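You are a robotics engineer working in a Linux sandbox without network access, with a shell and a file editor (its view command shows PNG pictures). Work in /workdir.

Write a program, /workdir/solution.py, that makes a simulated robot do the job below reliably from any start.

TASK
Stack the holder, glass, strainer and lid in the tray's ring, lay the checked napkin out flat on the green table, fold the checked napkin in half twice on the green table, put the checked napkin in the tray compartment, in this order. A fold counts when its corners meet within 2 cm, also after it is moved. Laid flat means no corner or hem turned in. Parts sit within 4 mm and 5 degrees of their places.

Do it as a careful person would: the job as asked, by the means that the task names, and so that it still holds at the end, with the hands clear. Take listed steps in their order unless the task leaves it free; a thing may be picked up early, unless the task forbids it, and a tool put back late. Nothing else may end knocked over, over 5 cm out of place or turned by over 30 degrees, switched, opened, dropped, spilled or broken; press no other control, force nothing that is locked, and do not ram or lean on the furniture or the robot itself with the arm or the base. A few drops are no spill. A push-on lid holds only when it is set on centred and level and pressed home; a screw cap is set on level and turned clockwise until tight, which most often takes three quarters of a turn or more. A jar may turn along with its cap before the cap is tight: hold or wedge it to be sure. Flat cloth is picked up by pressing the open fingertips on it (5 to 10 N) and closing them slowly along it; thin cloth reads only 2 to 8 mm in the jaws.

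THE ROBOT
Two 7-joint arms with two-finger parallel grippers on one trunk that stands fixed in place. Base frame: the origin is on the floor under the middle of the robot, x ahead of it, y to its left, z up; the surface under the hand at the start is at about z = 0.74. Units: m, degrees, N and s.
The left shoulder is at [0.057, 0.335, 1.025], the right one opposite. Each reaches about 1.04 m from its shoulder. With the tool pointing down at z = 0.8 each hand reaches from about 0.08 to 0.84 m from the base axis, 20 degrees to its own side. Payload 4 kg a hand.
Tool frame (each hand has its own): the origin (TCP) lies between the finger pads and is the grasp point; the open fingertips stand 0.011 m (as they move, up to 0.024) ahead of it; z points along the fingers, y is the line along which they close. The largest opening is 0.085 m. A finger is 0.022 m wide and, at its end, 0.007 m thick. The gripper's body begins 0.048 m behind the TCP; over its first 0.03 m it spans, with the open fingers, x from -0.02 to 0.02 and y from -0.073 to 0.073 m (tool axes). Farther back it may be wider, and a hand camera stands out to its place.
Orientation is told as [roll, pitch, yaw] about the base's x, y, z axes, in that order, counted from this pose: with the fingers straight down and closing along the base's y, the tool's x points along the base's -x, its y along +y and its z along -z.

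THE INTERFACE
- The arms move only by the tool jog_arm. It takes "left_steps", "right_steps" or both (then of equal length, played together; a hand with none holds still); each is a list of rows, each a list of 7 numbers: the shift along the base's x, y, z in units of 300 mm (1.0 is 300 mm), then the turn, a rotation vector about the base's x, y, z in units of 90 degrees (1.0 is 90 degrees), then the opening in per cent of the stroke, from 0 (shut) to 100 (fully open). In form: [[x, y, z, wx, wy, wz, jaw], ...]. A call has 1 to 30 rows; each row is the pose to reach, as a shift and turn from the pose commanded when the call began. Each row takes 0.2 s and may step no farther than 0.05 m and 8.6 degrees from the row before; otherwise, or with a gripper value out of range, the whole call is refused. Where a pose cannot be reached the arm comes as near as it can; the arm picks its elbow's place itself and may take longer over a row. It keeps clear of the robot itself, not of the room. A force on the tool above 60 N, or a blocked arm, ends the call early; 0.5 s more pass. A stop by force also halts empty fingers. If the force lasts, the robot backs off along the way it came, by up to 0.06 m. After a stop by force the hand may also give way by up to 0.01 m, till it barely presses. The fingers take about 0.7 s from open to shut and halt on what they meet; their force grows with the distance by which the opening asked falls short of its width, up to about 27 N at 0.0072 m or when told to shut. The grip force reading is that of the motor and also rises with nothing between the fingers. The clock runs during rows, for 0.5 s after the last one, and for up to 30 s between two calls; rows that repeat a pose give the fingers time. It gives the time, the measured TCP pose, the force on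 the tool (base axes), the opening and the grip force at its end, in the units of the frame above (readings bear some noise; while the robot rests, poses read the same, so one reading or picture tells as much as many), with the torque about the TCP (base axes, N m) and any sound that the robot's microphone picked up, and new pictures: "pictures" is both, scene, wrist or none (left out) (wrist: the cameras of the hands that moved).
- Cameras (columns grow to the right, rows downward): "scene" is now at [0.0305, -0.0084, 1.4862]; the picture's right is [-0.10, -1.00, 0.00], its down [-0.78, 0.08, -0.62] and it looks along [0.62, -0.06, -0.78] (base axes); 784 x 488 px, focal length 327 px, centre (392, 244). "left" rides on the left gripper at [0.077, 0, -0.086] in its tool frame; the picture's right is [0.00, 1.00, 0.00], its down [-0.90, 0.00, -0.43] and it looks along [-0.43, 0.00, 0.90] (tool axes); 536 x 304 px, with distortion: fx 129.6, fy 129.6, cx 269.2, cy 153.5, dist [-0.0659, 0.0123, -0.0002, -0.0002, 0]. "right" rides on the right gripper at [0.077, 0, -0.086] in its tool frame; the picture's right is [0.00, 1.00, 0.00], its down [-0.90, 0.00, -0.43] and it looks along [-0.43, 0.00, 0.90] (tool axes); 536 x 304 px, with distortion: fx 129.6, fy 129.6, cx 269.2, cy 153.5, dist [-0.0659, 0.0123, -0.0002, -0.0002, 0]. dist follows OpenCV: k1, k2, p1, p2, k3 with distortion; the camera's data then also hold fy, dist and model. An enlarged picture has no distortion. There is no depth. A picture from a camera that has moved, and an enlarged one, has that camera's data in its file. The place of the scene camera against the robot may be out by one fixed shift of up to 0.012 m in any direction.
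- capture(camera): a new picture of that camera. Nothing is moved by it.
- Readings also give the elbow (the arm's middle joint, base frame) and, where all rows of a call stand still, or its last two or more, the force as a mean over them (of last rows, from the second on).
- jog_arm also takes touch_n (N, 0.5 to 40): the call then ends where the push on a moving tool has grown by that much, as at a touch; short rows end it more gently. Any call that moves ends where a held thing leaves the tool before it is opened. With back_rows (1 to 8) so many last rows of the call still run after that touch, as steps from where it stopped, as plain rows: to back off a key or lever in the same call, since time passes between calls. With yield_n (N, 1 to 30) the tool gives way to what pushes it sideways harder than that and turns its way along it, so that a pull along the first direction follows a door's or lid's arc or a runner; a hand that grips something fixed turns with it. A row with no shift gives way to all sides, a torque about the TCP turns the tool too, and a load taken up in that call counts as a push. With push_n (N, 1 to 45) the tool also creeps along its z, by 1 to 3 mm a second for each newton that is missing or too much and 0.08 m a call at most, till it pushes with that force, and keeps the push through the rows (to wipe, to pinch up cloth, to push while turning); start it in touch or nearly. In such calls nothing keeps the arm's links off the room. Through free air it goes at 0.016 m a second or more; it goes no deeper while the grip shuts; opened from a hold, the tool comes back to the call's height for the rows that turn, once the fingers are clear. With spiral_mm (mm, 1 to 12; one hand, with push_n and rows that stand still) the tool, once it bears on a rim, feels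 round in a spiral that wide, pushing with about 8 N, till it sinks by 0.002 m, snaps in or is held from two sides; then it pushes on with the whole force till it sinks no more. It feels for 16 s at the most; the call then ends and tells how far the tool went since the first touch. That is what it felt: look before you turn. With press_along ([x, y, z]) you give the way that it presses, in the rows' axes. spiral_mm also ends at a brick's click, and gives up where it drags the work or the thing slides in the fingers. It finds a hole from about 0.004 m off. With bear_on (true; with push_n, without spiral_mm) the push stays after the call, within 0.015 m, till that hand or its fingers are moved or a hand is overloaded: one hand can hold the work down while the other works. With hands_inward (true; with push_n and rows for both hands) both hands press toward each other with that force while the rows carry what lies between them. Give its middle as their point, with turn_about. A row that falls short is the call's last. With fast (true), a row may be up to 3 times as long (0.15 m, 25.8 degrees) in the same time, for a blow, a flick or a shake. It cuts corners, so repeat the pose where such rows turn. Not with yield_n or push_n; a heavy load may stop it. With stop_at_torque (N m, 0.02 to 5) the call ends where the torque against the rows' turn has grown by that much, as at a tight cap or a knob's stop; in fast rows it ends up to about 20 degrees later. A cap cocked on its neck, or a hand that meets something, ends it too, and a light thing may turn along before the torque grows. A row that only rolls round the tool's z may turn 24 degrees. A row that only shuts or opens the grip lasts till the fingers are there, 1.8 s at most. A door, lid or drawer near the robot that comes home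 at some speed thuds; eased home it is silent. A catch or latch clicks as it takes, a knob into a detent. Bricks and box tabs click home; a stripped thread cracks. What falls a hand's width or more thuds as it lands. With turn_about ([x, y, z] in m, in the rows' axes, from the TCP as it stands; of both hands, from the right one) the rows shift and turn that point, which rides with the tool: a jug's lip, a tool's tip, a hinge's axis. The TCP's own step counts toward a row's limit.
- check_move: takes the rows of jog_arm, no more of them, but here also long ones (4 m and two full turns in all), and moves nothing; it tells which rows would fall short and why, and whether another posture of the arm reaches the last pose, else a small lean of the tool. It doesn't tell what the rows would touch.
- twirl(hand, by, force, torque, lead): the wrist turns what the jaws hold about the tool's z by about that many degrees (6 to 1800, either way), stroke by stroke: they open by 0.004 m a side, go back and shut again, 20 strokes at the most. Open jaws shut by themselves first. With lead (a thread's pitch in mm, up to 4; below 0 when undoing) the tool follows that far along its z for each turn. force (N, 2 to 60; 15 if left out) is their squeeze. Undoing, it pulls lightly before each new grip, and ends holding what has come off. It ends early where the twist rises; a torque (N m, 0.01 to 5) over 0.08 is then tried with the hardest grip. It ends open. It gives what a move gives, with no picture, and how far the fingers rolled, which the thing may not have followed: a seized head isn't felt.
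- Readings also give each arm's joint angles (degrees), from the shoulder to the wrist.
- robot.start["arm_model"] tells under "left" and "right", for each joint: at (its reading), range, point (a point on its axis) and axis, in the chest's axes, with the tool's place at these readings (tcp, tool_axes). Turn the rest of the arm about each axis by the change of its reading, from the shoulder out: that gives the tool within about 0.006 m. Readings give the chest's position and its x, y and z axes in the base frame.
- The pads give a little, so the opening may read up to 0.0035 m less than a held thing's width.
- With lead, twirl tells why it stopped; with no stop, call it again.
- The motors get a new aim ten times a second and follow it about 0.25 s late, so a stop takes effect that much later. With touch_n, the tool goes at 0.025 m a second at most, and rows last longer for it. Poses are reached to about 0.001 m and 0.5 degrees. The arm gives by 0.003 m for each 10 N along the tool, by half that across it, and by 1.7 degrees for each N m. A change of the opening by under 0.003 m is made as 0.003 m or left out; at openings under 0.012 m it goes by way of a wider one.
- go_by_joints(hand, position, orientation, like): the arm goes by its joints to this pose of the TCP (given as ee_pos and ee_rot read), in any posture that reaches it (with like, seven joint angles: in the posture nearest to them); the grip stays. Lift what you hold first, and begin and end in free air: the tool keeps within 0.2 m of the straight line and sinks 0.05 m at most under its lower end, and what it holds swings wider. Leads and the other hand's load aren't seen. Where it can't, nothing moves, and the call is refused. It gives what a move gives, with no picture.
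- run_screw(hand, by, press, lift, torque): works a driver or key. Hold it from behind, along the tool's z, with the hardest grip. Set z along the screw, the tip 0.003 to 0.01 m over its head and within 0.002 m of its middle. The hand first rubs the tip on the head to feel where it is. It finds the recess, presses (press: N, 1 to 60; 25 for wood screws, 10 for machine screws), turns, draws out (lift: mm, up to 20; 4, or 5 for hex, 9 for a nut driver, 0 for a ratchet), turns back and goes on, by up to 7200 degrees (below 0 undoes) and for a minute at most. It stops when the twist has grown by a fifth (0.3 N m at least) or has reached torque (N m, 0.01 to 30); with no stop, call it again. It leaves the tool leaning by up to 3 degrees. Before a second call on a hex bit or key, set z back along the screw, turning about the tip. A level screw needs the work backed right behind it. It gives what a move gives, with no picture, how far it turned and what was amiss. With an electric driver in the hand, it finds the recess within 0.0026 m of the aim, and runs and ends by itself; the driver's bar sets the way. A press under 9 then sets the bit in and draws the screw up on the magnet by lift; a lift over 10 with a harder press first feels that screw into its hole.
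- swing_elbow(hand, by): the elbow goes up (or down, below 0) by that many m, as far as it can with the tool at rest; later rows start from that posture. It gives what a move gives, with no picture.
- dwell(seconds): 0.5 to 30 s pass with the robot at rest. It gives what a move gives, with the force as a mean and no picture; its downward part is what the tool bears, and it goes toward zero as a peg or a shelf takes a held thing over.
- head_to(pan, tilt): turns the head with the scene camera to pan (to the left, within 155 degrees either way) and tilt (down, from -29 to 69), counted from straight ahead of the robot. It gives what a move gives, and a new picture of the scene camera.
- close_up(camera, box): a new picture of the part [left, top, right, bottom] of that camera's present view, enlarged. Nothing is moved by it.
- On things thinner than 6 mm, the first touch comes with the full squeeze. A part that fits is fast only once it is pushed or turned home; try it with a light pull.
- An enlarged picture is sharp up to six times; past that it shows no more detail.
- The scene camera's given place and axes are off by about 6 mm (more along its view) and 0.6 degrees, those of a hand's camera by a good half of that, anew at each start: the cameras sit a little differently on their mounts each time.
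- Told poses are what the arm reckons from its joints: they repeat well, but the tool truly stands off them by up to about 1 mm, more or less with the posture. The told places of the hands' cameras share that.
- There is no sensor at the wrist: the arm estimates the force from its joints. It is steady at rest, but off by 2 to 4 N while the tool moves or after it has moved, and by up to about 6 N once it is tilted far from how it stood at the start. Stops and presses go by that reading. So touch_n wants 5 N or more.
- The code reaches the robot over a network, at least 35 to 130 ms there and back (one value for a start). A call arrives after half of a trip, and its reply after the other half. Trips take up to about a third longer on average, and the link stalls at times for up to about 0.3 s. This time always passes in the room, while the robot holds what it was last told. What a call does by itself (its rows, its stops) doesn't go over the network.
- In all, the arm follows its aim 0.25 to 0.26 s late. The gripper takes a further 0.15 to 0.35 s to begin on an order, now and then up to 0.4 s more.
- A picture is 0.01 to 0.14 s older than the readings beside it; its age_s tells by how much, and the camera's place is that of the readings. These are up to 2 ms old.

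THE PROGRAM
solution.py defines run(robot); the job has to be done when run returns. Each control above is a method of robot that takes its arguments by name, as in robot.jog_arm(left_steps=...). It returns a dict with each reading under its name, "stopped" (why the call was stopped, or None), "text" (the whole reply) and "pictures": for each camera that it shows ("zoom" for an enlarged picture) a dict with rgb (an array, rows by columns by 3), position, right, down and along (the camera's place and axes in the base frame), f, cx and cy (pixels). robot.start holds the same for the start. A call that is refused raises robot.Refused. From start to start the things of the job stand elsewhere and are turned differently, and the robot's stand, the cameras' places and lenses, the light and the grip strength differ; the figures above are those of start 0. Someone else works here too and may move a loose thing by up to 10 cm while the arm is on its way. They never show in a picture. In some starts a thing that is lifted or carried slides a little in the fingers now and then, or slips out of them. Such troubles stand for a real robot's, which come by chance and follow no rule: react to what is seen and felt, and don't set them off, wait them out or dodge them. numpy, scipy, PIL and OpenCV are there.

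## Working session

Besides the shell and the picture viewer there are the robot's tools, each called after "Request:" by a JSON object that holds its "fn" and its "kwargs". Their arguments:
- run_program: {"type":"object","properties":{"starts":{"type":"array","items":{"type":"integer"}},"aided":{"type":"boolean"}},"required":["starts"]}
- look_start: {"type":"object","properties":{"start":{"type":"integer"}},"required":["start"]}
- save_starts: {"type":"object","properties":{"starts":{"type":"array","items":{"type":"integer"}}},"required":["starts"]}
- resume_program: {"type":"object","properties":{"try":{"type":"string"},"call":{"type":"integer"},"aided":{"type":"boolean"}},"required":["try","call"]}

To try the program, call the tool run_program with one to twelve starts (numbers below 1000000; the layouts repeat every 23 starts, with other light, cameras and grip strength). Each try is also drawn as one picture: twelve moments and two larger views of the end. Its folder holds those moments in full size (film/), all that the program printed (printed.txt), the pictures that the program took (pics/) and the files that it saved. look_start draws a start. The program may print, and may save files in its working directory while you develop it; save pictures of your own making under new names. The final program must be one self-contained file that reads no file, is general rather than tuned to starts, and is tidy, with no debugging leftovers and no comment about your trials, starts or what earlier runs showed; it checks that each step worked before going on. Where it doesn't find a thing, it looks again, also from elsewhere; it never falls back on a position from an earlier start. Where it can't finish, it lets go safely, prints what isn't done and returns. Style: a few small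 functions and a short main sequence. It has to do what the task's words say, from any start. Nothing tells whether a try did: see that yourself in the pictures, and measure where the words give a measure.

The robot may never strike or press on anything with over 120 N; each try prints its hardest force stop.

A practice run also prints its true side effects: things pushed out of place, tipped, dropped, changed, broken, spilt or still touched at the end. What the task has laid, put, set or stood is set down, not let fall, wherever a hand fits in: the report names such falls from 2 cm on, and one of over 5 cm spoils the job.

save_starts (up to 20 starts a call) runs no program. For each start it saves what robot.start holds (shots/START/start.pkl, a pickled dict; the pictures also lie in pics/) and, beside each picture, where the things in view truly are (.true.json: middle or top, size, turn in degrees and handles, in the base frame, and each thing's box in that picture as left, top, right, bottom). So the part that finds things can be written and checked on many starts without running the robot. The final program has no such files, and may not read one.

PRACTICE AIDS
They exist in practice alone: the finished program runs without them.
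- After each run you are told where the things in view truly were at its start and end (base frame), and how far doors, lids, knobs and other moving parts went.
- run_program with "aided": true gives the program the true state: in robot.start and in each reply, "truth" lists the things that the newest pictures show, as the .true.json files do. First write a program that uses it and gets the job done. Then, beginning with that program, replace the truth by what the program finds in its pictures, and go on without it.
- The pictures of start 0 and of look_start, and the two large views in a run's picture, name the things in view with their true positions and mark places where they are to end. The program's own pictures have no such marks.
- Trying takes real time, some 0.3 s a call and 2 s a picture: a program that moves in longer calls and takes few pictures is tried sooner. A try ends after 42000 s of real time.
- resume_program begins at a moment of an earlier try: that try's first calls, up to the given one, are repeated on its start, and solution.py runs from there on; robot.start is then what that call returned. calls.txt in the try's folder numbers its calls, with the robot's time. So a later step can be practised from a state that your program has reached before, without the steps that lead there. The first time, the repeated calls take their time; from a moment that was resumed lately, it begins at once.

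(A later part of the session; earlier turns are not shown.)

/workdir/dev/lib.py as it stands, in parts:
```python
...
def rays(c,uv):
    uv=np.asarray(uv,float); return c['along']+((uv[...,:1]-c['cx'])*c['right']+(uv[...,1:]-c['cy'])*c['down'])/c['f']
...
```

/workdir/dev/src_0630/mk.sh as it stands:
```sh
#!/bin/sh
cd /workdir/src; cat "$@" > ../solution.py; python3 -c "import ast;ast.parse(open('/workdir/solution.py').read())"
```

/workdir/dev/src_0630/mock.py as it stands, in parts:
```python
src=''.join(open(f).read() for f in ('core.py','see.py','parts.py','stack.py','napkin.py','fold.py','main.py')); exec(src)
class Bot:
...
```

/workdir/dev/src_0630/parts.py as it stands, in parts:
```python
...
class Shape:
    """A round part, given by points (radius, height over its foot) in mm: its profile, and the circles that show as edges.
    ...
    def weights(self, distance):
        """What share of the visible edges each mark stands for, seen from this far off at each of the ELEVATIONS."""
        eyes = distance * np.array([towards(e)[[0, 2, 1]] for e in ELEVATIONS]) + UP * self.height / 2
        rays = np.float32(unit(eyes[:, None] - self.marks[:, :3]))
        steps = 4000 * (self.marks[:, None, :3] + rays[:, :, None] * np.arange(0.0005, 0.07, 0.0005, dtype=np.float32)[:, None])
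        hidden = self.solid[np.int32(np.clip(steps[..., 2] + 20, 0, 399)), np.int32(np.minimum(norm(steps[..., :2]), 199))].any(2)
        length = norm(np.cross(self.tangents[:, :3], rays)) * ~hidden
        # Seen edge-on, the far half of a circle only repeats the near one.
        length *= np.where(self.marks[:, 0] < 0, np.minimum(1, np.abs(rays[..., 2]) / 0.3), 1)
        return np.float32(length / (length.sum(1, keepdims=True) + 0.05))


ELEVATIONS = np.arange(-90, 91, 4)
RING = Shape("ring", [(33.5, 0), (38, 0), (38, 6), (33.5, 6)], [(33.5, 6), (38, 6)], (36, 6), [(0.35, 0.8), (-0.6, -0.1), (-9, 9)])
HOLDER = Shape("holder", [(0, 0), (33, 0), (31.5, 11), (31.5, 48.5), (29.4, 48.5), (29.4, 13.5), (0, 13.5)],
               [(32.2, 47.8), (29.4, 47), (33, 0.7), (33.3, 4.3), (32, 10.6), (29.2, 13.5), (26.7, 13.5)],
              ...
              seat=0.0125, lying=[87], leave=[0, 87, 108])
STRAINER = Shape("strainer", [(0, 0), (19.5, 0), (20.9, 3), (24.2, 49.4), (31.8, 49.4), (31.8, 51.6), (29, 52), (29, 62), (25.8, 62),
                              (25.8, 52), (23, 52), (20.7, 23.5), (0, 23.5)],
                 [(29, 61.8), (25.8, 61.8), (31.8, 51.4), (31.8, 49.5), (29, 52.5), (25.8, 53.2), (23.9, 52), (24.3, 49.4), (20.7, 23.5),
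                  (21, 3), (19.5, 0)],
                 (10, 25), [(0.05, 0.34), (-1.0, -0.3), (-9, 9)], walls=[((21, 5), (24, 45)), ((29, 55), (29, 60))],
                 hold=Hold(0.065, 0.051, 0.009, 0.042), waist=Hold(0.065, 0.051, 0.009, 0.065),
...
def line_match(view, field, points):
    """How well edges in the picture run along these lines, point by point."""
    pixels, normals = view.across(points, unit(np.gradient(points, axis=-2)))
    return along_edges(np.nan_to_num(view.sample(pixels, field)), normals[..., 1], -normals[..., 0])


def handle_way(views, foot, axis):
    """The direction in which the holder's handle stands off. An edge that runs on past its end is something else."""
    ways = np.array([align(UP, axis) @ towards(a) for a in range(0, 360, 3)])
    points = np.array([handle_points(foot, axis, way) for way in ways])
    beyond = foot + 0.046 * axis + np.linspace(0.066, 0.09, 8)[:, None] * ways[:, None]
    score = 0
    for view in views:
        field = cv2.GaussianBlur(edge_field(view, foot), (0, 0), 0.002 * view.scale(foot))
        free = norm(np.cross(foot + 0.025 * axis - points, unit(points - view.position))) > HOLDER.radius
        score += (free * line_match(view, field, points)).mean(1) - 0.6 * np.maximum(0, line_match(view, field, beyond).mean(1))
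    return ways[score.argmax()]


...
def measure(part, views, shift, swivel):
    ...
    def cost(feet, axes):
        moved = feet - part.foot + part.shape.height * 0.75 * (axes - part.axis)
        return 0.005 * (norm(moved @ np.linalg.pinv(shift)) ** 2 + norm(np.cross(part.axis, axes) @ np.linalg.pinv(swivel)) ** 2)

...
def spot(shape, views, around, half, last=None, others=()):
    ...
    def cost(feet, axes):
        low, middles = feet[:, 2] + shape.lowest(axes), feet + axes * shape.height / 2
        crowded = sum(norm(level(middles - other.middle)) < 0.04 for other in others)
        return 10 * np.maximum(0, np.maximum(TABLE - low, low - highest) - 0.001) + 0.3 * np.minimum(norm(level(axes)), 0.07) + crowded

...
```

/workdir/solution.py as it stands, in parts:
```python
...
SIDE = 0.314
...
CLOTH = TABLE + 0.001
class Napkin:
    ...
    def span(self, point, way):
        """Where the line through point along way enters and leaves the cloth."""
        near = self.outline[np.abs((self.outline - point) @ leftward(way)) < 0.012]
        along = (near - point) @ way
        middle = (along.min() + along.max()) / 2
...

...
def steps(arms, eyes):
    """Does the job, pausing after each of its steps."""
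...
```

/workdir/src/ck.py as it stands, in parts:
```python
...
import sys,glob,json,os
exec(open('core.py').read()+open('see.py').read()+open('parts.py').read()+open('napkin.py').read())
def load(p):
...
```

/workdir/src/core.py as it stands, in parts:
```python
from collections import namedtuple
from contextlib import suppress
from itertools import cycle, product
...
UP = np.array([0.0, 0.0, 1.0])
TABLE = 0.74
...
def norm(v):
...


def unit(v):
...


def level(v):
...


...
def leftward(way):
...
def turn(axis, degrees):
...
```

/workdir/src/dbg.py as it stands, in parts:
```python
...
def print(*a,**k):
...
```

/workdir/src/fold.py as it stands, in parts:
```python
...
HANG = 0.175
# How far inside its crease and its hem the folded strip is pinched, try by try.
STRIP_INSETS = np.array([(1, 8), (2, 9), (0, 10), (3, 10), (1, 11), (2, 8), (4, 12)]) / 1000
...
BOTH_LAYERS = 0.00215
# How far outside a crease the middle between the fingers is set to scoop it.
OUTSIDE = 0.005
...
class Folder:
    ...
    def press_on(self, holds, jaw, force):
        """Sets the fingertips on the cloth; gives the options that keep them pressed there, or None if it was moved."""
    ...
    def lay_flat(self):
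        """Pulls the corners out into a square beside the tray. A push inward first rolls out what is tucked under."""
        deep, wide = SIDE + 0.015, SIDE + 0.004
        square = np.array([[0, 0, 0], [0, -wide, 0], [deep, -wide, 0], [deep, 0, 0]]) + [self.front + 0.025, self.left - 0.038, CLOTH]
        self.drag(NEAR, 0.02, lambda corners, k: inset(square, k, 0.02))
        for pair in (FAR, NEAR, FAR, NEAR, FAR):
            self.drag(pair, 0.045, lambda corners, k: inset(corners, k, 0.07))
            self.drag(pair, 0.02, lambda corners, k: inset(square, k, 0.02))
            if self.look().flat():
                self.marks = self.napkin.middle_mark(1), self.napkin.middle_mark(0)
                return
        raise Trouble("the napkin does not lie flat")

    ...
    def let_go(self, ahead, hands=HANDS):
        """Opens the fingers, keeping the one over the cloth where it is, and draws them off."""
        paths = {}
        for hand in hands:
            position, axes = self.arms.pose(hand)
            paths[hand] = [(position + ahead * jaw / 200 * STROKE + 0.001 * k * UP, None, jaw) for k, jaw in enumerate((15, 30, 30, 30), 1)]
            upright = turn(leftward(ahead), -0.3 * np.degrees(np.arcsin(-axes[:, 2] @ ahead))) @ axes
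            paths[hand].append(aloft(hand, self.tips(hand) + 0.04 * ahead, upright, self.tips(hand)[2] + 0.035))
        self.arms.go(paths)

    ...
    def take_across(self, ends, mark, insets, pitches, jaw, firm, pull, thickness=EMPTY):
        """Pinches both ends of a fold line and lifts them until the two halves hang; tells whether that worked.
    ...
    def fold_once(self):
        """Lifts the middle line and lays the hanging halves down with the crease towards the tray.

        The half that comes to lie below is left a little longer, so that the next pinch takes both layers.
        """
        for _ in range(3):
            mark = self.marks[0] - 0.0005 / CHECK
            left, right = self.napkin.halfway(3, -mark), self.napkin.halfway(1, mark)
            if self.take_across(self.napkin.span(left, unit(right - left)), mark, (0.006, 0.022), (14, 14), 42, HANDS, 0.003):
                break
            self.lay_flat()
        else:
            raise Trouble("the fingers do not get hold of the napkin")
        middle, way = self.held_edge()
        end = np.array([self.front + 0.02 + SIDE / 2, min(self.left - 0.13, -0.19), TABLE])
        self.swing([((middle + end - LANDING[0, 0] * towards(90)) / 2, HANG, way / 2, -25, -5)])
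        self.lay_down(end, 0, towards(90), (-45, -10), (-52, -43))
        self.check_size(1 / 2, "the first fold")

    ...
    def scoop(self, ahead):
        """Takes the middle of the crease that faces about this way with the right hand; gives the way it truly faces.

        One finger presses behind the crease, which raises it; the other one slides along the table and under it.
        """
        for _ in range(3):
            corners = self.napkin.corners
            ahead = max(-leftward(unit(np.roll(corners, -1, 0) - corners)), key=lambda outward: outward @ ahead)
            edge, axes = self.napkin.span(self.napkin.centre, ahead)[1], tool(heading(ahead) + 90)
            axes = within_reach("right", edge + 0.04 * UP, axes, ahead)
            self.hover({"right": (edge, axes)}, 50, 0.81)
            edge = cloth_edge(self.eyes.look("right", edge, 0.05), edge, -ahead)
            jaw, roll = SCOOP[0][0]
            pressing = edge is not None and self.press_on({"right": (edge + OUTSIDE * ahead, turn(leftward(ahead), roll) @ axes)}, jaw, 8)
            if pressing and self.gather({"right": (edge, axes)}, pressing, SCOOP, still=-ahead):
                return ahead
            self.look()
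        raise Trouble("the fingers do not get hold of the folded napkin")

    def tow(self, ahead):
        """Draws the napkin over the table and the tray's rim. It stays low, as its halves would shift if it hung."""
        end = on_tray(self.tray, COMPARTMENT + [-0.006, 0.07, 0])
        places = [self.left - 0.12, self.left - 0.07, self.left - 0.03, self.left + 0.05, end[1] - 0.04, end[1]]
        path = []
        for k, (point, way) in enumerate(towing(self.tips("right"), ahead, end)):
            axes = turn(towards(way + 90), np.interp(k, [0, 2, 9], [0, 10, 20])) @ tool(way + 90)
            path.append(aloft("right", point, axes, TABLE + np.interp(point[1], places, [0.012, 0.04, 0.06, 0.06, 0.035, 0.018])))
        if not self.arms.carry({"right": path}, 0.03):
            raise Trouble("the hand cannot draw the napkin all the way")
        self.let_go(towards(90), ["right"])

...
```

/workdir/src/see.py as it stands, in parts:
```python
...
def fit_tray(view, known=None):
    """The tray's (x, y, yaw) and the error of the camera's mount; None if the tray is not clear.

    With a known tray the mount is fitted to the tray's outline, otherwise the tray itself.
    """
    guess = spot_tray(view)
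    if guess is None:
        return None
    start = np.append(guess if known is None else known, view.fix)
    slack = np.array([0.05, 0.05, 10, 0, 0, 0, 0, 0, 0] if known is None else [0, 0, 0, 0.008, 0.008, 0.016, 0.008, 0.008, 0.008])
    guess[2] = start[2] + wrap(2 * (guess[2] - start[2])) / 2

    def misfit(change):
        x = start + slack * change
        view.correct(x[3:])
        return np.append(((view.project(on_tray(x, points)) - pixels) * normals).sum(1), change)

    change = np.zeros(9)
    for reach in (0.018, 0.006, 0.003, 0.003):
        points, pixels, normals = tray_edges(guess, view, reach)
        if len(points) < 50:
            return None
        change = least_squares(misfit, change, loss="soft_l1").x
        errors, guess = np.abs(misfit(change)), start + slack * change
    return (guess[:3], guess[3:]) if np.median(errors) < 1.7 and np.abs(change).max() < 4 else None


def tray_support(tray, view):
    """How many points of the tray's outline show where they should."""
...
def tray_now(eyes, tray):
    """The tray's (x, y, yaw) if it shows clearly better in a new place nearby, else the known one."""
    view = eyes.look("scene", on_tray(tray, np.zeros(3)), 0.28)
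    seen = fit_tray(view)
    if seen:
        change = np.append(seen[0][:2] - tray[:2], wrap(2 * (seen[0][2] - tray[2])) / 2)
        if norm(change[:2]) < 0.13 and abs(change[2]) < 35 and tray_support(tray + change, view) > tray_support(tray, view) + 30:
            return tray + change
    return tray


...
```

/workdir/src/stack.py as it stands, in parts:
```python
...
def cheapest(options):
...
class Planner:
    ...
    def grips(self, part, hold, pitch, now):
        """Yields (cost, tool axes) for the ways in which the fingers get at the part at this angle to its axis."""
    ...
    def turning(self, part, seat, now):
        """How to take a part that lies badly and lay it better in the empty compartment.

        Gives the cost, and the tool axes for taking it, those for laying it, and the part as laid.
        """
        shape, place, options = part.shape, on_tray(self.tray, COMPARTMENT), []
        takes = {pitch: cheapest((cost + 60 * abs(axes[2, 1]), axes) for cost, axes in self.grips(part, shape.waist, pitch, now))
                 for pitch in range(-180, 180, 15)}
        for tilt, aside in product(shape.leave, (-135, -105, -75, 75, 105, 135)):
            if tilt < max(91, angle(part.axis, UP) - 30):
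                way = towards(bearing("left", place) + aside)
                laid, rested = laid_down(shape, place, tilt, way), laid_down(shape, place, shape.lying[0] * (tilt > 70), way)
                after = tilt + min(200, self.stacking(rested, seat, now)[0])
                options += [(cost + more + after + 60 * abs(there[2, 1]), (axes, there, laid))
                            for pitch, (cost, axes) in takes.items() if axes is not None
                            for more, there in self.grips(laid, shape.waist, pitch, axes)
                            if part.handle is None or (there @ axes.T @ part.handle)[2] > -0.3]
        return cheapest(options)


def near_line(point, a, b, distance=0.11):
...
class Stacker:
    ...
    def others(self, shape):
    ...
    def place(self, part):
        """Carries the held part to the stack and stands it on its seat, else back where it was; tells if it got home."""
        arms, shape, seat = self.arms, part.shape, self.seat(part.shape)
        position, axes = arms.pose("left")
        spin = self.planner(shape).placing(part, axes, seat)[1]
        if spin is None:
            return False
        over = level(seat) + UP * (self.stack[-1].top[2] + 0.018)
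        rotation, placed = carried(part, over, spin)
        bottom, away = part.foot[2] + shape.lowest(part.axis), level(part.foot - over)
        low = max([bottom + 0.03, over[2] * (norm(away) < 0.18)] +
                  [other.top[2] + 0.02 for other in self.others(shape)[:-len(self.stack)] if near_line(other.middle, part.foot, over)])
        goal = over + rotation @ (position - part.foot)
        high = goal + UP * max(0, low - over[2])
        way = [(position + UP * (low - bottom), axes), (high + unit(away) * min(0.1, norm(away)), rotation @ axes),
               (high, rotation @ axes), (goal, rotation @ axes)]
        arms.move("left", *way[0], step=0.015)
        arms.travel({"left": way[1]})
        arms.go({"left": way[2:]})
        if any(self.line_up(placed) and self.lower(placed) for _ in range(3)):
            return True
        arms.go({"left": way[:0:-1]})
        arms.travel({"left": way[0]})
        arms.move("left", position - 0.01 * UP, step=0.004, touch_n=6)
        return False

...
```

```bash
cd /workdir/src; mkdir -p old/pre_tidy; cp $(cat ALL) old/pre_tidy/; python3 - <<'EOF'
def sub(f,*pairs):
    s=open(f).read()
    for a,b in pairs:
        assert s.count(a)==1,(f,a)
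        s=s.replace(a,b)
    open(f,'w').write(s)
sub('core.py',("from collections import namedtuple\n",'''"""Stacks the tea glass set in the tray's ring, then spreads the napkin, folds it twice and puts it in the tray.

Lengths are in metres and angles in degrees, in the robot's base frame, unless noted otherwise.
"""
from collections import namedtuple
'''))
sub('see.py',
("    slack = np.array([0.05, 0.05, 10, 0, 0, 0, 0, 0, 0] if known is None else [0, 0, 0, 0.008, 0.008, 0.016, 0.008, 0.008, 0.008])",
 "    slack = np.array([0.05, 0.05, 10] + [0] * 6 if known is None else [0, 0, 0, 0.008, 0.008, 0.016] + [0.008] * 3)"),
("        if norm(change[:2]) < 0.13 and abs(change[2]) < 35 and tray_support(tray + change, view) > tray_support(tray, view) + 30:",
 "        nearby = norm(change[:2]) < 0.13 and abs(change[2]) < 35\n        if nearby and tray_support(tray + change, view) > tray_support(tray, view) + 30:"))
sub('parts.py',
("""        steps = 4000 * (self.marks[:, None, :3] + rays[:, :, None] * np.arange(0.0005, 0.07, 0.0005, dtype=np.float32)[:, None])
        hidden = self.solid[np.int32(np.clip(steps[..., 2] + 20, 0, 399)), np.int32(np.minimum(norm(steps[..., :2]), 199))].any(2)
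        length = norm(np.cross(self.tangents[:, :3], rays)) * ~hidden
""","""        depths = np.arange(0.0005, 0.07, 0.0005, dtype=np.float32)[:, None]
        cells = 4000 * (self.marks[:, None, :3] + rays[:, :, None] * depths)
        rows, columns = np.int32(np.clip(cells[..., 2] + 20, 0, 399)), np.int32(np.minimum(norm(cells[..., :2]), 199))
        length = norm(np.cross(self.tangents[:, :3], rays)) * ~self.solid[rows, columns].any(2)
"""),
("[(33.5, 6), (38, 6)], (36, 6), [(0.35","[(33.5, 6), (38, 6)],\n             (36, 6), [(0.35"),
("""STRAINER = Shape("strainer", [(0, 0), (19.5, 0), (20.9, 3), (24.2, 49.4), (31.8, 49.4), (31.8, 51.6), (29, 52), (29, 62), (25.8, 62),
                              (25.8, 52), (23, 52), (20.7, 23.5), (0, 23.5)],
                 [(29, 61.8), (25.8, 61.8), (31.8, 51.4), (31.8, 49.5), (29, 52.5), (25.8, 53.2), (23.9, 52), (24.3, 49.4), (20.7, 23.5),
                  (21, 3), (19.5, 0)],
""","""STRAINER = Shape("strainer", [(0, 0), (19.5, 0), (20.9, 3), (24.2, 49.4), (31.8, 49.4), (31.8, 51.6), (29, 52),
                              (29, 62), (25.8, 62), (25.8, 52), (23, 52), (20.7, 23.5), (0, 23.5)],
                 [(29, 61.8), (25.8, 61.8), (31.8, 51.4), (31.8, 49.5), (29, 52.5), (25.8, 53.2), (23.9, 52),
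                  (24.3, 49.4), (20.7, 23.5), (21, 3), (19.5, 0)],
"""),
("        score += (free * line_match(view, field, points)).mean(1) - 0.6 * np.maximum(0, line_match(view, field, beyond).mean(1))",
 "        runs_on = np.maximum(0, line_match(view, field, beyond).mean(1))\n        score += (free * line_match(view, field, points)).mean(1) - 0.6 * runs_on"),
("        return 0.005 * (norm(moved @ np.linalg.pinv(shift)) ** 2 + norm(np.cross(part.axis, axes) @ np.linalg.pinv(swivel)) ** 2)",
 "        turned = np.cross(part.axis, axes)\n        return 0.005 * (norm(moved @ np.linalg.pinv(shift)) ** 2 + norm(turned @ np.linalg.pinv(swivel)) ** 2)"),
("        return 10 * np.maximum(0, np.maximum(TABLE - low, low - highest) - 0.001) + 0.3 * np.minimum(norm(level(axes)), 0.07) + crowded",
 "        unsupported = np.maximum(0, np.maximum(TABLE - low, low - highest) - 0.001)\n        return 10 * unsupported + 0.3 * np.minimum(norm(level(axes)), 0.07) + crowded"))
sub('stack.py',
("        takes = {pitch: cheapest((cost + 60 * abs(axes[2, 1]), axes) for cost, axes in self.grips(part, shape.waist, pitch, now))\n",
 "        takes = {pitch: cheapest((cost + 60 * abs(axes[2, 1]), axes)\n                                 for cost, axes in self.grips(part, shape.waist, pitch, now))\n"),
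("""        low = max([bottom + 0.03, over[2] * (norm(away) < 0.18)] +
                  [other.top[2] + 0.02 for other in self.others(shape)[:-len(self.stack)] if near_line(other.middle, part.foot, over)])
""","""        passed = [other for other in self.others(shape)[:-len(self.stack)] if near_line(other.middle, part.foot, over)]
        low = max([bottom + 0.03, over[2] * (norm(away) < 0.18)] + [other.top[2] + 0.02 for other in passed])
"""))
sub('fold.py',
("""        deep, wide = SIDE + 0.015, SIDE + 0.004
        square = np.array([[0, 0, 0], [0, -wide, 0], [deep, -wide, 0], [deep, 0, 0]]) + [self.front + 0.025, self.left - 0.038, CLOTH]
""","""        deep, wide, near_left = SIDE + 0.015, SIDE + 0.004, [self.front + 0.025, self.left - 0.038, CLOTH]
        square = np.array([[0, 0, 0], [0, -wide, 0], [deep, -wide, 0], [deep, 0, 0]]) + near_left
"""),
("0.001 * k * UP, None, jaw) for k, jaw in","0.001 * k * UP, None, jaw)\n                           for k, jaw in"),
("""            if self.take_across(self.napkin.span(left, unit(right - left)), mark, (0.006""","""            ends = self.napkin.span(left, unit(right - left))
            if self.take_across(ends, mark, (0.006"""),
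("""            pressing = edge is not None and self.press_on({"right": (edge + OUTSIDE * ahead, turn(leftward(ahead), roll) @ axes)}, jaw, 8)
""","""            rolled = turn(leftward(ahead), roll) @ axes
            pressing = edge is not None and self.press_on({"right": (edge + OUTSIDE * ahead, rolled)}, jaw, 8)
"""),
("""end[1] - 0.04, end[1]]
        path = []
""","""end[1] - 0.04, end[1]]
        heights, path = [0.012, 0.04, 0.06, 0.06, 0.035, 0.018], []
"""),
("places, [0.012, 0.04, 0.06, 0.06, 0.035, 0.018])))","places, heights)))"),
("is pinched, try by try.","is pinched, for each attempt."),
("# How far outside a crease the middle between the fingers is set to scoop it.","# How far outside a crease the fingers are aimed to scoop it."))
EOF
./mk.sh $(cat ALL); awk 'length>125' ../solution.py | wc -l; grep -nE 'open\(|truth|pickle|import ' ../solution.py; python3 - <<'EOF'
import numpy as np
A={};B={}
exec(''.join(open('old/pre_tidy/'+f).read() for f in open('ALL').read().split()),A); exec(open('../solution.py').read(),B)
for a,b in zip(A['PARTS']+(A['RING'],),B['PARTS']+(B['RING'],)): print(a.name,np.array_equal(a.weights(0.2),b.weights(0.2)),np.array_equal(a.marks,b.marks),np.array_equal(a.profile,b.profile))
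EOF
```

```text
0
5:from collections import namedtuple
6:from contextlib import suppress
7:from itertools import cycle, product
9:import cv2
10:import numpy as np
11:from scipy.ndimage import gaussian_filter1d
12:from scipy.optimize import least_squares
13:from scipy.spatial.transform import Rotation
holder True True True
glass True True True
strainer True True True
lid True True True
ring True True True
```

Request:
{"fn": "run_program", "kwargs": {"starts": [426,427,428,429,430,431,432,433,434,435,436,437], "aided": false}}

```text
start 426: the program ran to its end; ended at 304 s after 211 calls; force stops 0; side effects: none; picture: runs/121_start426/film.png
truly, at the start (base frame, m): glass holder middle [0.774, 0.299, 0.781], turned 52.0 degrees; tea glass middle [0.666, 0.276, 0.795], turned 157.0 degrees; tea strainer middle [0.568, 0.302, 0.783], turned -88.0 degrees; strainer lid middle [0.478, 0.36, 0.763], turned 128.0 degrees; checked napkin middle [0.677, -0.258, 0.752], its own corners [[0.564, -0.18, 0.74], [0.504, -0.352, 0.741], [0.796, -0.327, 0.741], [0.849, -0.158, 0.741]], 57% lying open; green table top [0.765, 0.01, 0.74], turned -90.0 degrees; tray compartment top [0.578, 0.095, 0.746], turned -90.0 degrees; tea tray middle [0.63, 0.095, 0.75], turned -90.0 degrees
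truly, at the end (base frame, m): glass holder middle [0.75, 0.087, 0.775], turned -35.0 degrees; tea glass middle [0.739, 0.095, 0.801], turned -175.0 degrees; tea strainer middle [0.742, 0.094, 0.824], turned -88.0 degrees; strainer lid middle [0.74, 0.094, 0.863], turned 97.0 degrees; checked napkin middle [0.578, 0.107, 0.749], its own corners [[0.508, 0.03, 0.747], [0.508, 0.027, 0.752], [0.511, 0.029, 0.749], [0.503, 0.028, 0.747]], 26% lying open; green table top [0.765, 0.01, 0.74], turned -90.0 degrees; tray compartment top [0.578, 0.095, 0.746], turned -90.0 degrees; narrow board middle [0.623, 0.304, 0.746], turned -88.0 degrees
truly, parts that move: work kitchen light switch turns from 0 (shut) to 14 (open) degrees: 14 at the start, 14 to 14 on the way, 14 at the end
The job is done.

start 427: the program ran to its end; ended at 292 s after 202 calls; force stops 0; side effects: none; picture: runs/121_start427/film.png
truly, at the start (base frame, m): glass holder middle [0.77, 0.455, 0.781], turned 69.0 degrees; tea glass middle [0.665, 0.453, 0.795], turned -23.0 degrees; tea strainer middle [0.564, 0.425, 0.783], turned 158.0 degrees; strainer lid middle [0.464, 0.401, 0.766], turned 140.0 degrees; checked napkin middle [0.675, -0.157, 0.751], its own corners [[0.626, -0.03, 0.74], [0.479, -0.138, 0.741], [0.734, -0.281, 0.741], [0.873, -0.17, 0.741]], 57% lying open; green table top [0.765, 0.11, 0.74], turned -90.0 degrees; tray compartment top [0.578, 0.195, 0.746], turned -90.0 degrees; narrow board middle [0.628, 0.409, 0.746], turned -86.0 degrees; tea tray middle [0.63, 0.195, 0.75], turned -90.0 degrees
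truly, at the end (base frame, m): glass holder middle [0.736, 0.207, 0.775], turned 108.0 degrees; tea glass middle [0.74, 0.194, 0.801], turned -22.0 degrees; tea strainer middle [0.74, 0.194, 0.824], turned 157.0 degrees; strainer lid middle [0.74, 0.194, 0.863], turned 146.0 degrees; checked napkin middle [0.581, 0.199, 0.749], its own corners [[0.506, 0.125, 0.747], [0.509, 0.119, 0.753], [0.509, 0.125, 0.749], [0.504, 0.122, 0.748]], 26% lying open; green table top [0.765, 0.11, 0.74], turned -90.0 degrees; tray compartment top [0.578, 0.195, 0.746], turned -90.0 degrees; narrow board middle [0.628, 0.409, 0.746], turned -86.0 degrees
truly, parts that move: work kitchen light switch turns from 0 (shut) to 14 (open) degrees: 14 at the start, 14 to 14 on the way, 14 at the end; shoe brush drawer slides from 0 (shut) to 192 (open) mm: 0 at the start, 0 to 0 on the way, 0 at the end
The job is done.

start 428: the program ran to its end; ended at 297 s after 204 calls; force stops 0; side effects: none; picture: runs/121_start428/film.png
truly, at the start (base frame, m): glass holder middle [0.764, 0.26, 0.781], turned -87.0 degrees; tea glass middle [0.672, 0.261, 0.795], turned -87.0 degrees; tea strainer middle [0.589, 0.257, 0.783], turned -87.0 degrees; strainer lid middle [0.481, 0.268, 0.766], turned 101.0 degrees; checked napkin middle [0.684, -0.291, 0.752], its own corners [[0.587, -0.195, 0.741], [0.495, -0.349, 0.741], [0.787, -0.382, 0.741], [0.871, -0.226, 0.741]], 57% lying open; green table top [0.765, -0.04, 0.74], turned -90.0 degrees; tray compartment top [0.578, 0.045, 0.746], turned -90.0 degrees; narrow board middle [0.644, 0.259, 0.746], turned -87.0 degrees; tea tray middle [0.63, 0.045, 0.75], turned -90.0 degrees
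truly, at the end (base frame, m): glass holder middle [0.743, 0.031, 0.775], turned -77.0 degrees; tea glass middle [0.741, 0.045, 0.801], turned -88.0 degrees; tea strainer middle [0.741, 0.045, 0.824], turned -87.0 degrees; strainer lid middle [0.741, 0.044, 0.863], turned 100.0 degrees; checked napkin middle [0.575, 0.054, 0.749], its own corners [[0.503, -0.021, 0.747], [0.503, -0.024, 0.751], [0.504, -0.022, 0.749], [0.5, -0.024, 0.748]], 27% lying open; green table top [0.765, -0.04, 0.74], turned -90.0 degrees; tray compartment top [0.578, 0.045, 0.746], turned -90.0 degrees; narrow board middle [0.644, 0.259, 0.746], turned -87.0 degrees
The job is done.

start 429: the program ran to its end; ended at 332 s after 237 calls; force stops 0; side effects: none; picture: runs/121_start429/film.png
truly, at the start (base frame, m): glass holder middle [0.69, 0.277, 0.781], turned -94.0 degrees; tea glass middle [0.608, 0.27, 0.795], turned 1.0 degrees; tea strainer middle [0.516, 0.293, 0.783], turned -94.0 degrees; strainer lid middle [0.441, 0.298, 0.766], turned -94.0 degrees; checked napkin middle [0.603, -0.328, 0.752], its own corners [[0.53, -0.214, 0.74], [0.406, -0.346, 0.741], [0.685, -0.437, 0.741], [0.799, -0.302, 0.741]], 57% lying open; green table top [0.715, -0.04, 0.74], turned -90.0 degrees; tray compartment top [0.528, 0.045, 0.746], turned -90.0 degrees; narrow board middle [0.571, 0.29, 0.746], turned -94.0 degrees; tea tray middle [0.58, 0.045, 0.75], turned -90.0 degrees
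truly, at the end (base frame, m): glass holder middle [0.701, 0.038, 0.775], turned -32.0 degrees; tea glass middle [0.689, 0.045, 0.801], turned 40.0 degrees; tea strainer middle [0.689, 0.044, 0.824], turned 80.0 degrees; strainer lid middle [0.689, 0.045, 0.863], turned -105.0 degrees; checked napkin middle [0.527, 0.06, 0.749], its own corners [[0.452, -0.015, 0.747], [0.457, -0.019, 0.754], [0.456, -0.015, 0.749], [0.45, -0.017, 0.748]], 27% lying open; green table top [0.715, -0.04, 0.74], turned -90.0 degrees; tray compartment top [0.528, 0.045, 0.746], turned -90.0 degrees; narrow board middle [0.571, 0.29, 0.746], turned -94.0 degrees
truly, parts that move: work kitchen light switch turns from 0 (shut) to 14 (open) degrees: 14 at the start, 14 to 14 on the way, 14 at the end; shoe brush drawer slides from 0 (shut) to 192 (open) mm: 0 at the start, 0 to 0 on the way, 0 at the end
The job is done.

start 430: the program ran to its end; ended at 354 s after 247 calls; force stops 0; side effects: none; picture: runs/121_start430/film.png
truly, at the start (base frame, m): glass holder middle [0.771, 0.412, 0.78], turned 177.0 degrees; tea glass middle [0.633, 0.53, 0.769], turned -175.0 degrees; tea strainer middle [0.545, 0.398, 0.783], turned -89.0 degrees; strainer lid middle [0.461, 0.374, 0.766], turned 121.0 degrees; checked napkin middle [0.626, -0.146, 0.752], its own corners [[0.54, -0.042, 0.741], [0.433, -0.187, 0.741], [0.721, -0.245, 0.741], [0.818, -0.098, 0.741]], 56% lying open; green table top [0.715, 0.11, 0.74], turned -90.0 degrees; tray compartment top [0.528, 0.195, 0.746], turned -90.0 degrees; narrow board middle [0.6, 0.399, 0.746], turned -89.0 degrees; tea tray middle [0.58, 0.195, 0.75], turned -90.0 degrees
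truly, at the end (base frame, m): glass holder middle [0.685, 0.208, 0.775], turned 112.0 degrees; tea glass middle [0.689, 0.195, 0.801], turned 80.0 degrees; tea strainer middle [0.689, 0.196, 0.824], turned -94.0 degrees; strainer lid middle [0.69, 0.194, 0.863], turned 122.0 degrees; checked napkin middle [0.531, 0.205, 0.749], its own corners [[0.455, 0.129, 0.748], [0.459, 0.128, 0.751], [0.465, 0.128, 0.75], [0.459, 0.124, 0.748]], 27% lying open; green table top [0.715, 0.11, 0.74], turned -90.0 degrees; tray compartment top [0.528, 0.195, 0.746], turned -90.0 degrees; narrow board middle [0.6, 0.399, 0.746], turned -89.0 degrees
truly, parts that move: work kitchen light switch turns from 0 (shut) to 14 (open) degrees: 14 at the start, 14 to 14 on the way, 14 at the end; shoe brush drawer slides from 0 (shut) to 192 (open) mm: 0 at the start, 0 to 0 on the way, 0 at the end
The job is done.

start 431: the program ran to its end; ended at 509 s after 338 calls; force stops 0; side effects: none; picture: runs/121_start431/film.png
truly, at the start (base frame, m): glass holder middle [0.768, 0.252, 0.781], turned -90.0 degrees; tea glass middle [0.676, 0.257, 0.795], turned -90.0 degrees; tea strainer middle [0.596, 0.303, 0.783], turned -172.0 degrees; strainer lid middle [0.491, 0.291, 0.766], turned -62.0 degrees; checked napkin middle [0.685, -0.264, 0.752], its own corners [[0.564, -0.193, 0.741], [0.52, -0.372, 0.741], [0.809, -0.323, 0.741], [0.848, -0.151, 0.741]], 56% lying open; green table top [0.765, -0.04, 0.74], turned -90.0 degrees; tray compartment top [0.578, 0.045, 0.746], turned -90.0 degrees; tea tray middle [0.63, 0.045, 0.75], turned -90.0 degrees
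truly, at the end (base frame, m): glass holder middle [0.742, 0.032, 0.775], turned -79.0 degrees; tea glass middle [0.74, 0.044, 0.801], turned -91.0 degrees; tea strainer middle [0.74, 0.043, 0.824], turned -172.0 degrees; strainer lid middle [0.739, 0.042, 0.863], turned -62.0 degrees; checked napkin middle [0.58, 0.062, 0.75], its own corners [[0.513, -0.02, 0.747], [0.514, -0.013, 0.751], [0.516, -0.021, 0.749], [0.51, -0.02, 0.747]], 26% lying open; green table top [0.765, -0.04, 0.74], turned -90.0 degrees; tray compartment top [0.578, 0.045, 0.746], turned -90.0 degrees; narrow board middle [0.648, 0.258, 0.746], turned -90.0 degrees
truly, parts that move: work kitchen light switch turns from 0 (shut) to 14 (open) degrees: 14 at the start, 14 to 14 on the way, 14 at the end
The job is done.

start 432: the program ran to its end; ended at 564 s after 395 calls; force stops 0; side effects: none; picture: runs/121_start432/film.png
truly, at the start (base frame, m): glass holder middle [0.75, 0.275, 0.779], turned -130.0 degrees; tea glass middle [0.632, 0.266, 0.795], turned -11.0 degrees; tea strainer middle [0.518, 0.256, 0.783], turned -95.0 degrees; strainer lid middle [0.443, 0.262, 0.766], turned -95.0 degrees; checked napkin middle [0.634, -0.264, 0.751], its own corners [[0.577, -0.142, 0.741], [0.436, -0.257, 0.741], [0.7, -0.382, 0.741], [0.832, -0.264, 0.741]], 56% lying open; green table top [0.715, -0.04, 0.74], turned -90.0 degrees; tray compartment top [0.528, 0.045, 0.746], turned -90.0 degrees; narrow board middle [0.572, 0.251, 0.746], turned -95.0 degrees; tea tray middle [0.58, 0.045, 0.75], turned -90.0 degrees
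truly, at the end (base frame, m): glass holder middle [0.684, 0.033, 0.775], turned -116.0 degrees; tea glass middle [0.69, 0.045, 0.801], turned -55.0 degrees; tea strainer middle [0.689, 0.045, 0.824], turned -99.0 degrees; strainer lid middle [0.691, 0.046, 0.863], turned -95.0 degrees; checked napkin middle [0.529, 0.044, 0.754], its own corners [[0.466, -0.025, 0.747], [0.455, -0.018, 0.751], [0.452, -0.043, 0.747], [0.451, -0.023, 0.747]], 26% lying open; green table top [0.715, -0.04, 0.74], turned -90.0 degrees; tray compartment top [0.528, 0.045, 0.746], turned -90.0 degrees; narrow board middle [0.572, 0.251, 0.746], turned -95.0 degrees
truly, parts that move: work kitchen light switch turns from 0 (shut) to 14 (open) degrees: 14 at the start, 14 to 14 on the way, 14 at the end; hall light switch turns from 0 (shut) to 14 (open) degrees: 14 at the start, 14 to 14 on the way, 14 at the end; shoe brush drawer slides from 0 (shut) to 192 (open) mm: 0 at the start, 0 to 0 on the way, 0 at the end
The job is done.

start 433: the program ran to its end; ended at 296 s after 198 calls; force stops 0; side effects: none; picture: runs/121_start433/film.png
truly, at the start (base frame, m): glass holder middle [0.664, 0.335, 0.781], turned 131.0 degrees; tea glass middle [0.563, 0.297, 0.795], turned -87.0 degrees; tea strainer middle [0.461, 0.325, 0.783], turned -157.0 degrees; strainer lid middle [0.36, 0.316, 0.764], turned 38.0 degrees; checked napkin middle [0.518, -0.161, 0.752], its own corners [[0.428, -0.058, 0.74], [0.327, -0.21, 0.741], [0.616, -0.256, 0.741], [0.708, -0.104, 0.741]], 56% lying open; green table top [0.665, 0.01, 0.74], turned -90.0 degrees; tray compartment top [0.478, 0.095, 0.746], turned -90.0 degrees; narrow board middle [0.535, 0.295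, 0.746], turned -87.0 degrees; tea tray middle [0.53, 0.095, 0.75], turned -90.0 degrees
truly, at the end (base frame, m): glass holder middle [0.636, 0.107, 0.775], turned 108.0 degrees; tea glass middle [0.64, 0.095, 0.801], turned -71.0 degrees; tea strainer middle [0.64, 0.096, 0.824], turned -157.0 degrees; strainer lid middle [0.64, 0.095, 0.863], turned 149.0 degrees; checked napkin middle [0.476, 0.106, 0.749], its own corners [[0.4, 0.029, 0.749], [0.406, 0.03, 0.755], [0.411, 0.031, 0.754], [0.419, 0.042, 0.749]], 27% lying open; green table top [0.665, 0.01, 0.74], turned -90.0 degrees; tray compartment top [0.478, 0.095, 0.746], turned -90.0 degrees; narrow board middle [0.535, 0.295, 0.746], turned -87.0 degrees
The job is done.

start 434: the program ran to its end; ended at 279 s after 203 calls; force stops 0; side effects: none; picture: runs/121_start434/film.png
truly, at the start (base frame, m): glass holder middle [0.746, 0.269, 0.781], turned 45.0 degrees; tea glass middle [0.634, 0.253, 0.795], turned 74.0 degrees; tea strainer middle [0.542, 0.247, 0.783], turned -105.0 degrees; strainer lid middle [0.423, 0.301, 0.766], turned 179.0 degrees; checked napkin middle [0.615, -0.303, 0.752], its own corners [[0.511, -0.217, 0.741], [0.433, -0.381, 0.741], [0.727, -0.383, 0.741], [0.795, -0.218, 0.741]], 57% lying open; green table top [0.715, -0.04, 0.74], turned -90.0 degrees; tray compartment top [0.528, 0.045, 0.746], turned -90.0 degrees; narrow board middle [0.582, 0.274, 0.746], turned -91.0 degrees; tea tray middle [0.58, 0.045, 0.75], turned -90.0 degrees
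truly, at the end (base frame, m): glass holder middle [0.7, 0.036, 0.775], turned -40.0 degrees; tea glass middle [0.69, 0.045, 0.801], turned 97.0 degrees; tea strainer middle [0.692, 0.044, 0.824], turned -105.0 degrees; strainer lid middle [0.692, 0.044, 0.863], turned -178.0 degrees; checked napkin middle [0.524, 0.053, 0.749], its own corners [[0.448, -0.019, 0.747], [0.453, -0.025, 0.751], [0.453, -0.022, 0.749], [0.448, -0.025, 0.748]], 27% lying open; green table top [0.715, -0.04, 0.74], turned -90.0 degrees; tray compartment top [0.528, 0.045, 0.746], turned -90.0 degrees; narrow board middle [0.582, 0.274, 0.746], turned -91.0 degrees
truly, parts that move: work kitchen light switch turns from 0 (shut) to 14 (open) degrees: 14 at the start, 14 to 14 on the way, 14 at the end
The job is done.

start 435: the program ran to its end; ended at 301 s after 207 calls; force stops 0; side effects: none; picture: runs/121_start435/film.png
truly, at the start (base frame, m): glass holder middle [0.717, 0.296, 0.781], turned 180.0 degrees; tea glass middle [0.615, 0.328, 0.795], turned -17.0 degrees; tea strainer middle [0.525, 0.292, 0.783], turned -93.0 degrees; strainer lid middle [0.406, 0.297, 0.763], turned 80.0 degrees; checked napkin middle [0.604, -0.194, 0.752], its own corners [[0.537, -0.077, 0.741], [0.407, -0.205, 0.741], [0.682, -0.305, 0.741], [0.802, -0.176, 0.741]], 57% lying open; green table top [0.715, 0.01, 0.74], turned -90.0 degrees; tray compartment top [0.528, 0.095, 0.746], turned -90.0 degrees; narrow board middle [0.58, 0.289, 0.746], turned -93.0 degrees; tea tray middle [0.58, 0.095, 0.75], turned -90.0 degrees
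truly, at the end (base frame, m): glass holder middle [0.678, 0.089, 0.775], turned -150.0 degrees; tea glass middle [0.689, 0.095, 0.801], turned -16.0 degrees; tea strainer middle [0.691, 0.095, 0.824], turned -94.0 degrees; strainer lid middle [0.691, 0.094, 0.863], turned -155.0 degrees; checked napkin middle [0.526, 0.111, 0.749], its own corners [[0.453, 0.032, 0.747], [0.462, 0.045, 0.752], [0.46, 0.03, 0.75], [0.448, 0.029, 0.747]], 27% lying open; green table top [0.715, 0.01, 0.74], turned -90.0 degrees; tray compartment top [0.528, 0.095, 0.746], turned -90.0 degrees; narrow board middle [0.58, 0.289, 0.746], turned -93.0 degrees
The job is done.

start 436: the program ran to its end; ended at 290 s after 199 calls; force stops 0; side effects: none; picture: runs/121_start436/film.png
truly, at the start (base frame, m): glass holder middle [0.723, 0.228, 0.781], turned -93.0 degrees; tea glass middle [0.631, 0.237, 0.795], turned -93.0 degrees; tea strainer middle [0.548, 0.241, 0.783], turned -93.0 degrees; strainer lid middle [0.432, 0.286, 0.764], turned 61.0 degrees; checked napkin middle [0.597, -0.297, 0.752], its own corners [[0.51, -0.189, 0.74], [0.404, -0.337, 0.741], [0.692, -0.396, 0.741], [0.789, -0.249, 0.741]], 57% lying open; green table top [0.715, -0.04, 0.74], turned -90.0 degrees; tray compartment top [0.528, 0.045, 0.746], turned -90.0 degrees; narrow board middle [0.603, 0.239, 0.746], turned -93.0 degrees; tea tray middle [0.58, 0.045, 0.75], turned -90.0 degrees
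truly, at the end (base frame, m): glass holder middle [0.692, 0.033, 0.775], turned -79.0 degrees; tea glass middle [0.69, 0.045, 0.801], turned -93.0 degrees; tea strainer middle [0.691, 0.046, 0.824], turned -93.0 degrees; strainer lid middle [0.69, 0.046, 0.863], turned 174.0 degrees; checked napkin middle [0.526, 0.059, 0.749], its own corners [[0.454, -0.017, 0.747], [0.455, -0.02, 0.753], [0.455, -0.017, 0.749], [0.45, -0.019, 0.748]], 27% lying open; green table top [0.715, -0.04, 0.74], turned -90.0 degrees; tray compartment top [0.528, 0.045, 0.746], turned -90.0 degrees; narrow board middle [0.603, 0.239, 0.746], turned -93.0 degrees
truly, parts that move: work kitchen light switch turns from 0 (shut) to 14 (open) degrees: 14 at the start, 14 to 14 on the way, 14 at the end
The job is done.

start 437: the program ran to its end; ended at 301 s after 202 calls; force stops 0; side effects: none; picture: runs/121_start437/film.png
truly, at the start (base frame, m): glass holder middle [0.759, 0.194, 0.779], turned 115.0 degrees; tea glass middle [0.621, 0.229, 0.795], turned 45.0 degrees; tea strainer middle [0.531, 0.211, 0.783], turned -92.0 degrees; strainer lid middle [0.412, 0.24, 0.763], turned -164.0 degrees; checked napkin middle [0.632, -0.328, 0.751], its own corners [[0.587, -0.175, 0.741], [0.435, -0.311, 0.741], [0.694, -0.449, 0.741], [0.83, -0.337, 0.741]], 57% lying open; green table top [0.715, -0.09, 0.74], turned -90.0 degrees; tray compartment top [0.528, -0.005, 0.746], turned -90.0 degrees; tea tray middle [0.58, -0.005, 0.75], turned -90.0 degrees
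truly, at the end (base frame, m): glass holder middle [0.687, 0.008, 0.775], turned 107.0 degrees; tea glass middle [0.689, -0.004, 0.801], turned 48.0 degrees; tea strainer middle [0.691, -0.005, 0.824], turned -91.0 degrees; strainer lid middle [0.691, -0.006, 0.863], turned -59.0 degrees; checked napkin middle [0.521, 0.007, 0.748], its own corners [[0.444, -0.07, 0.747], [0.449, -0.07, 0.753], [0.451, -0.067, 0.749], [0.445, -0.07, 0.748]], 26% lying open; green table top [0.715, -0.09, 0.74], turned -90.0 degrees; tray compartment top [0.528, -0.005, 0.746], turned -90.0 degrees; narrow board middle [0.586, 0.209, 0.746], turned -92.0 degrees
truly, parts that move: work kitchen light switch turns from 0 (shut) to 14 (open) degrees: 14 at the start, 14 to 14 on the way, 14 at the end
The job is done.
```

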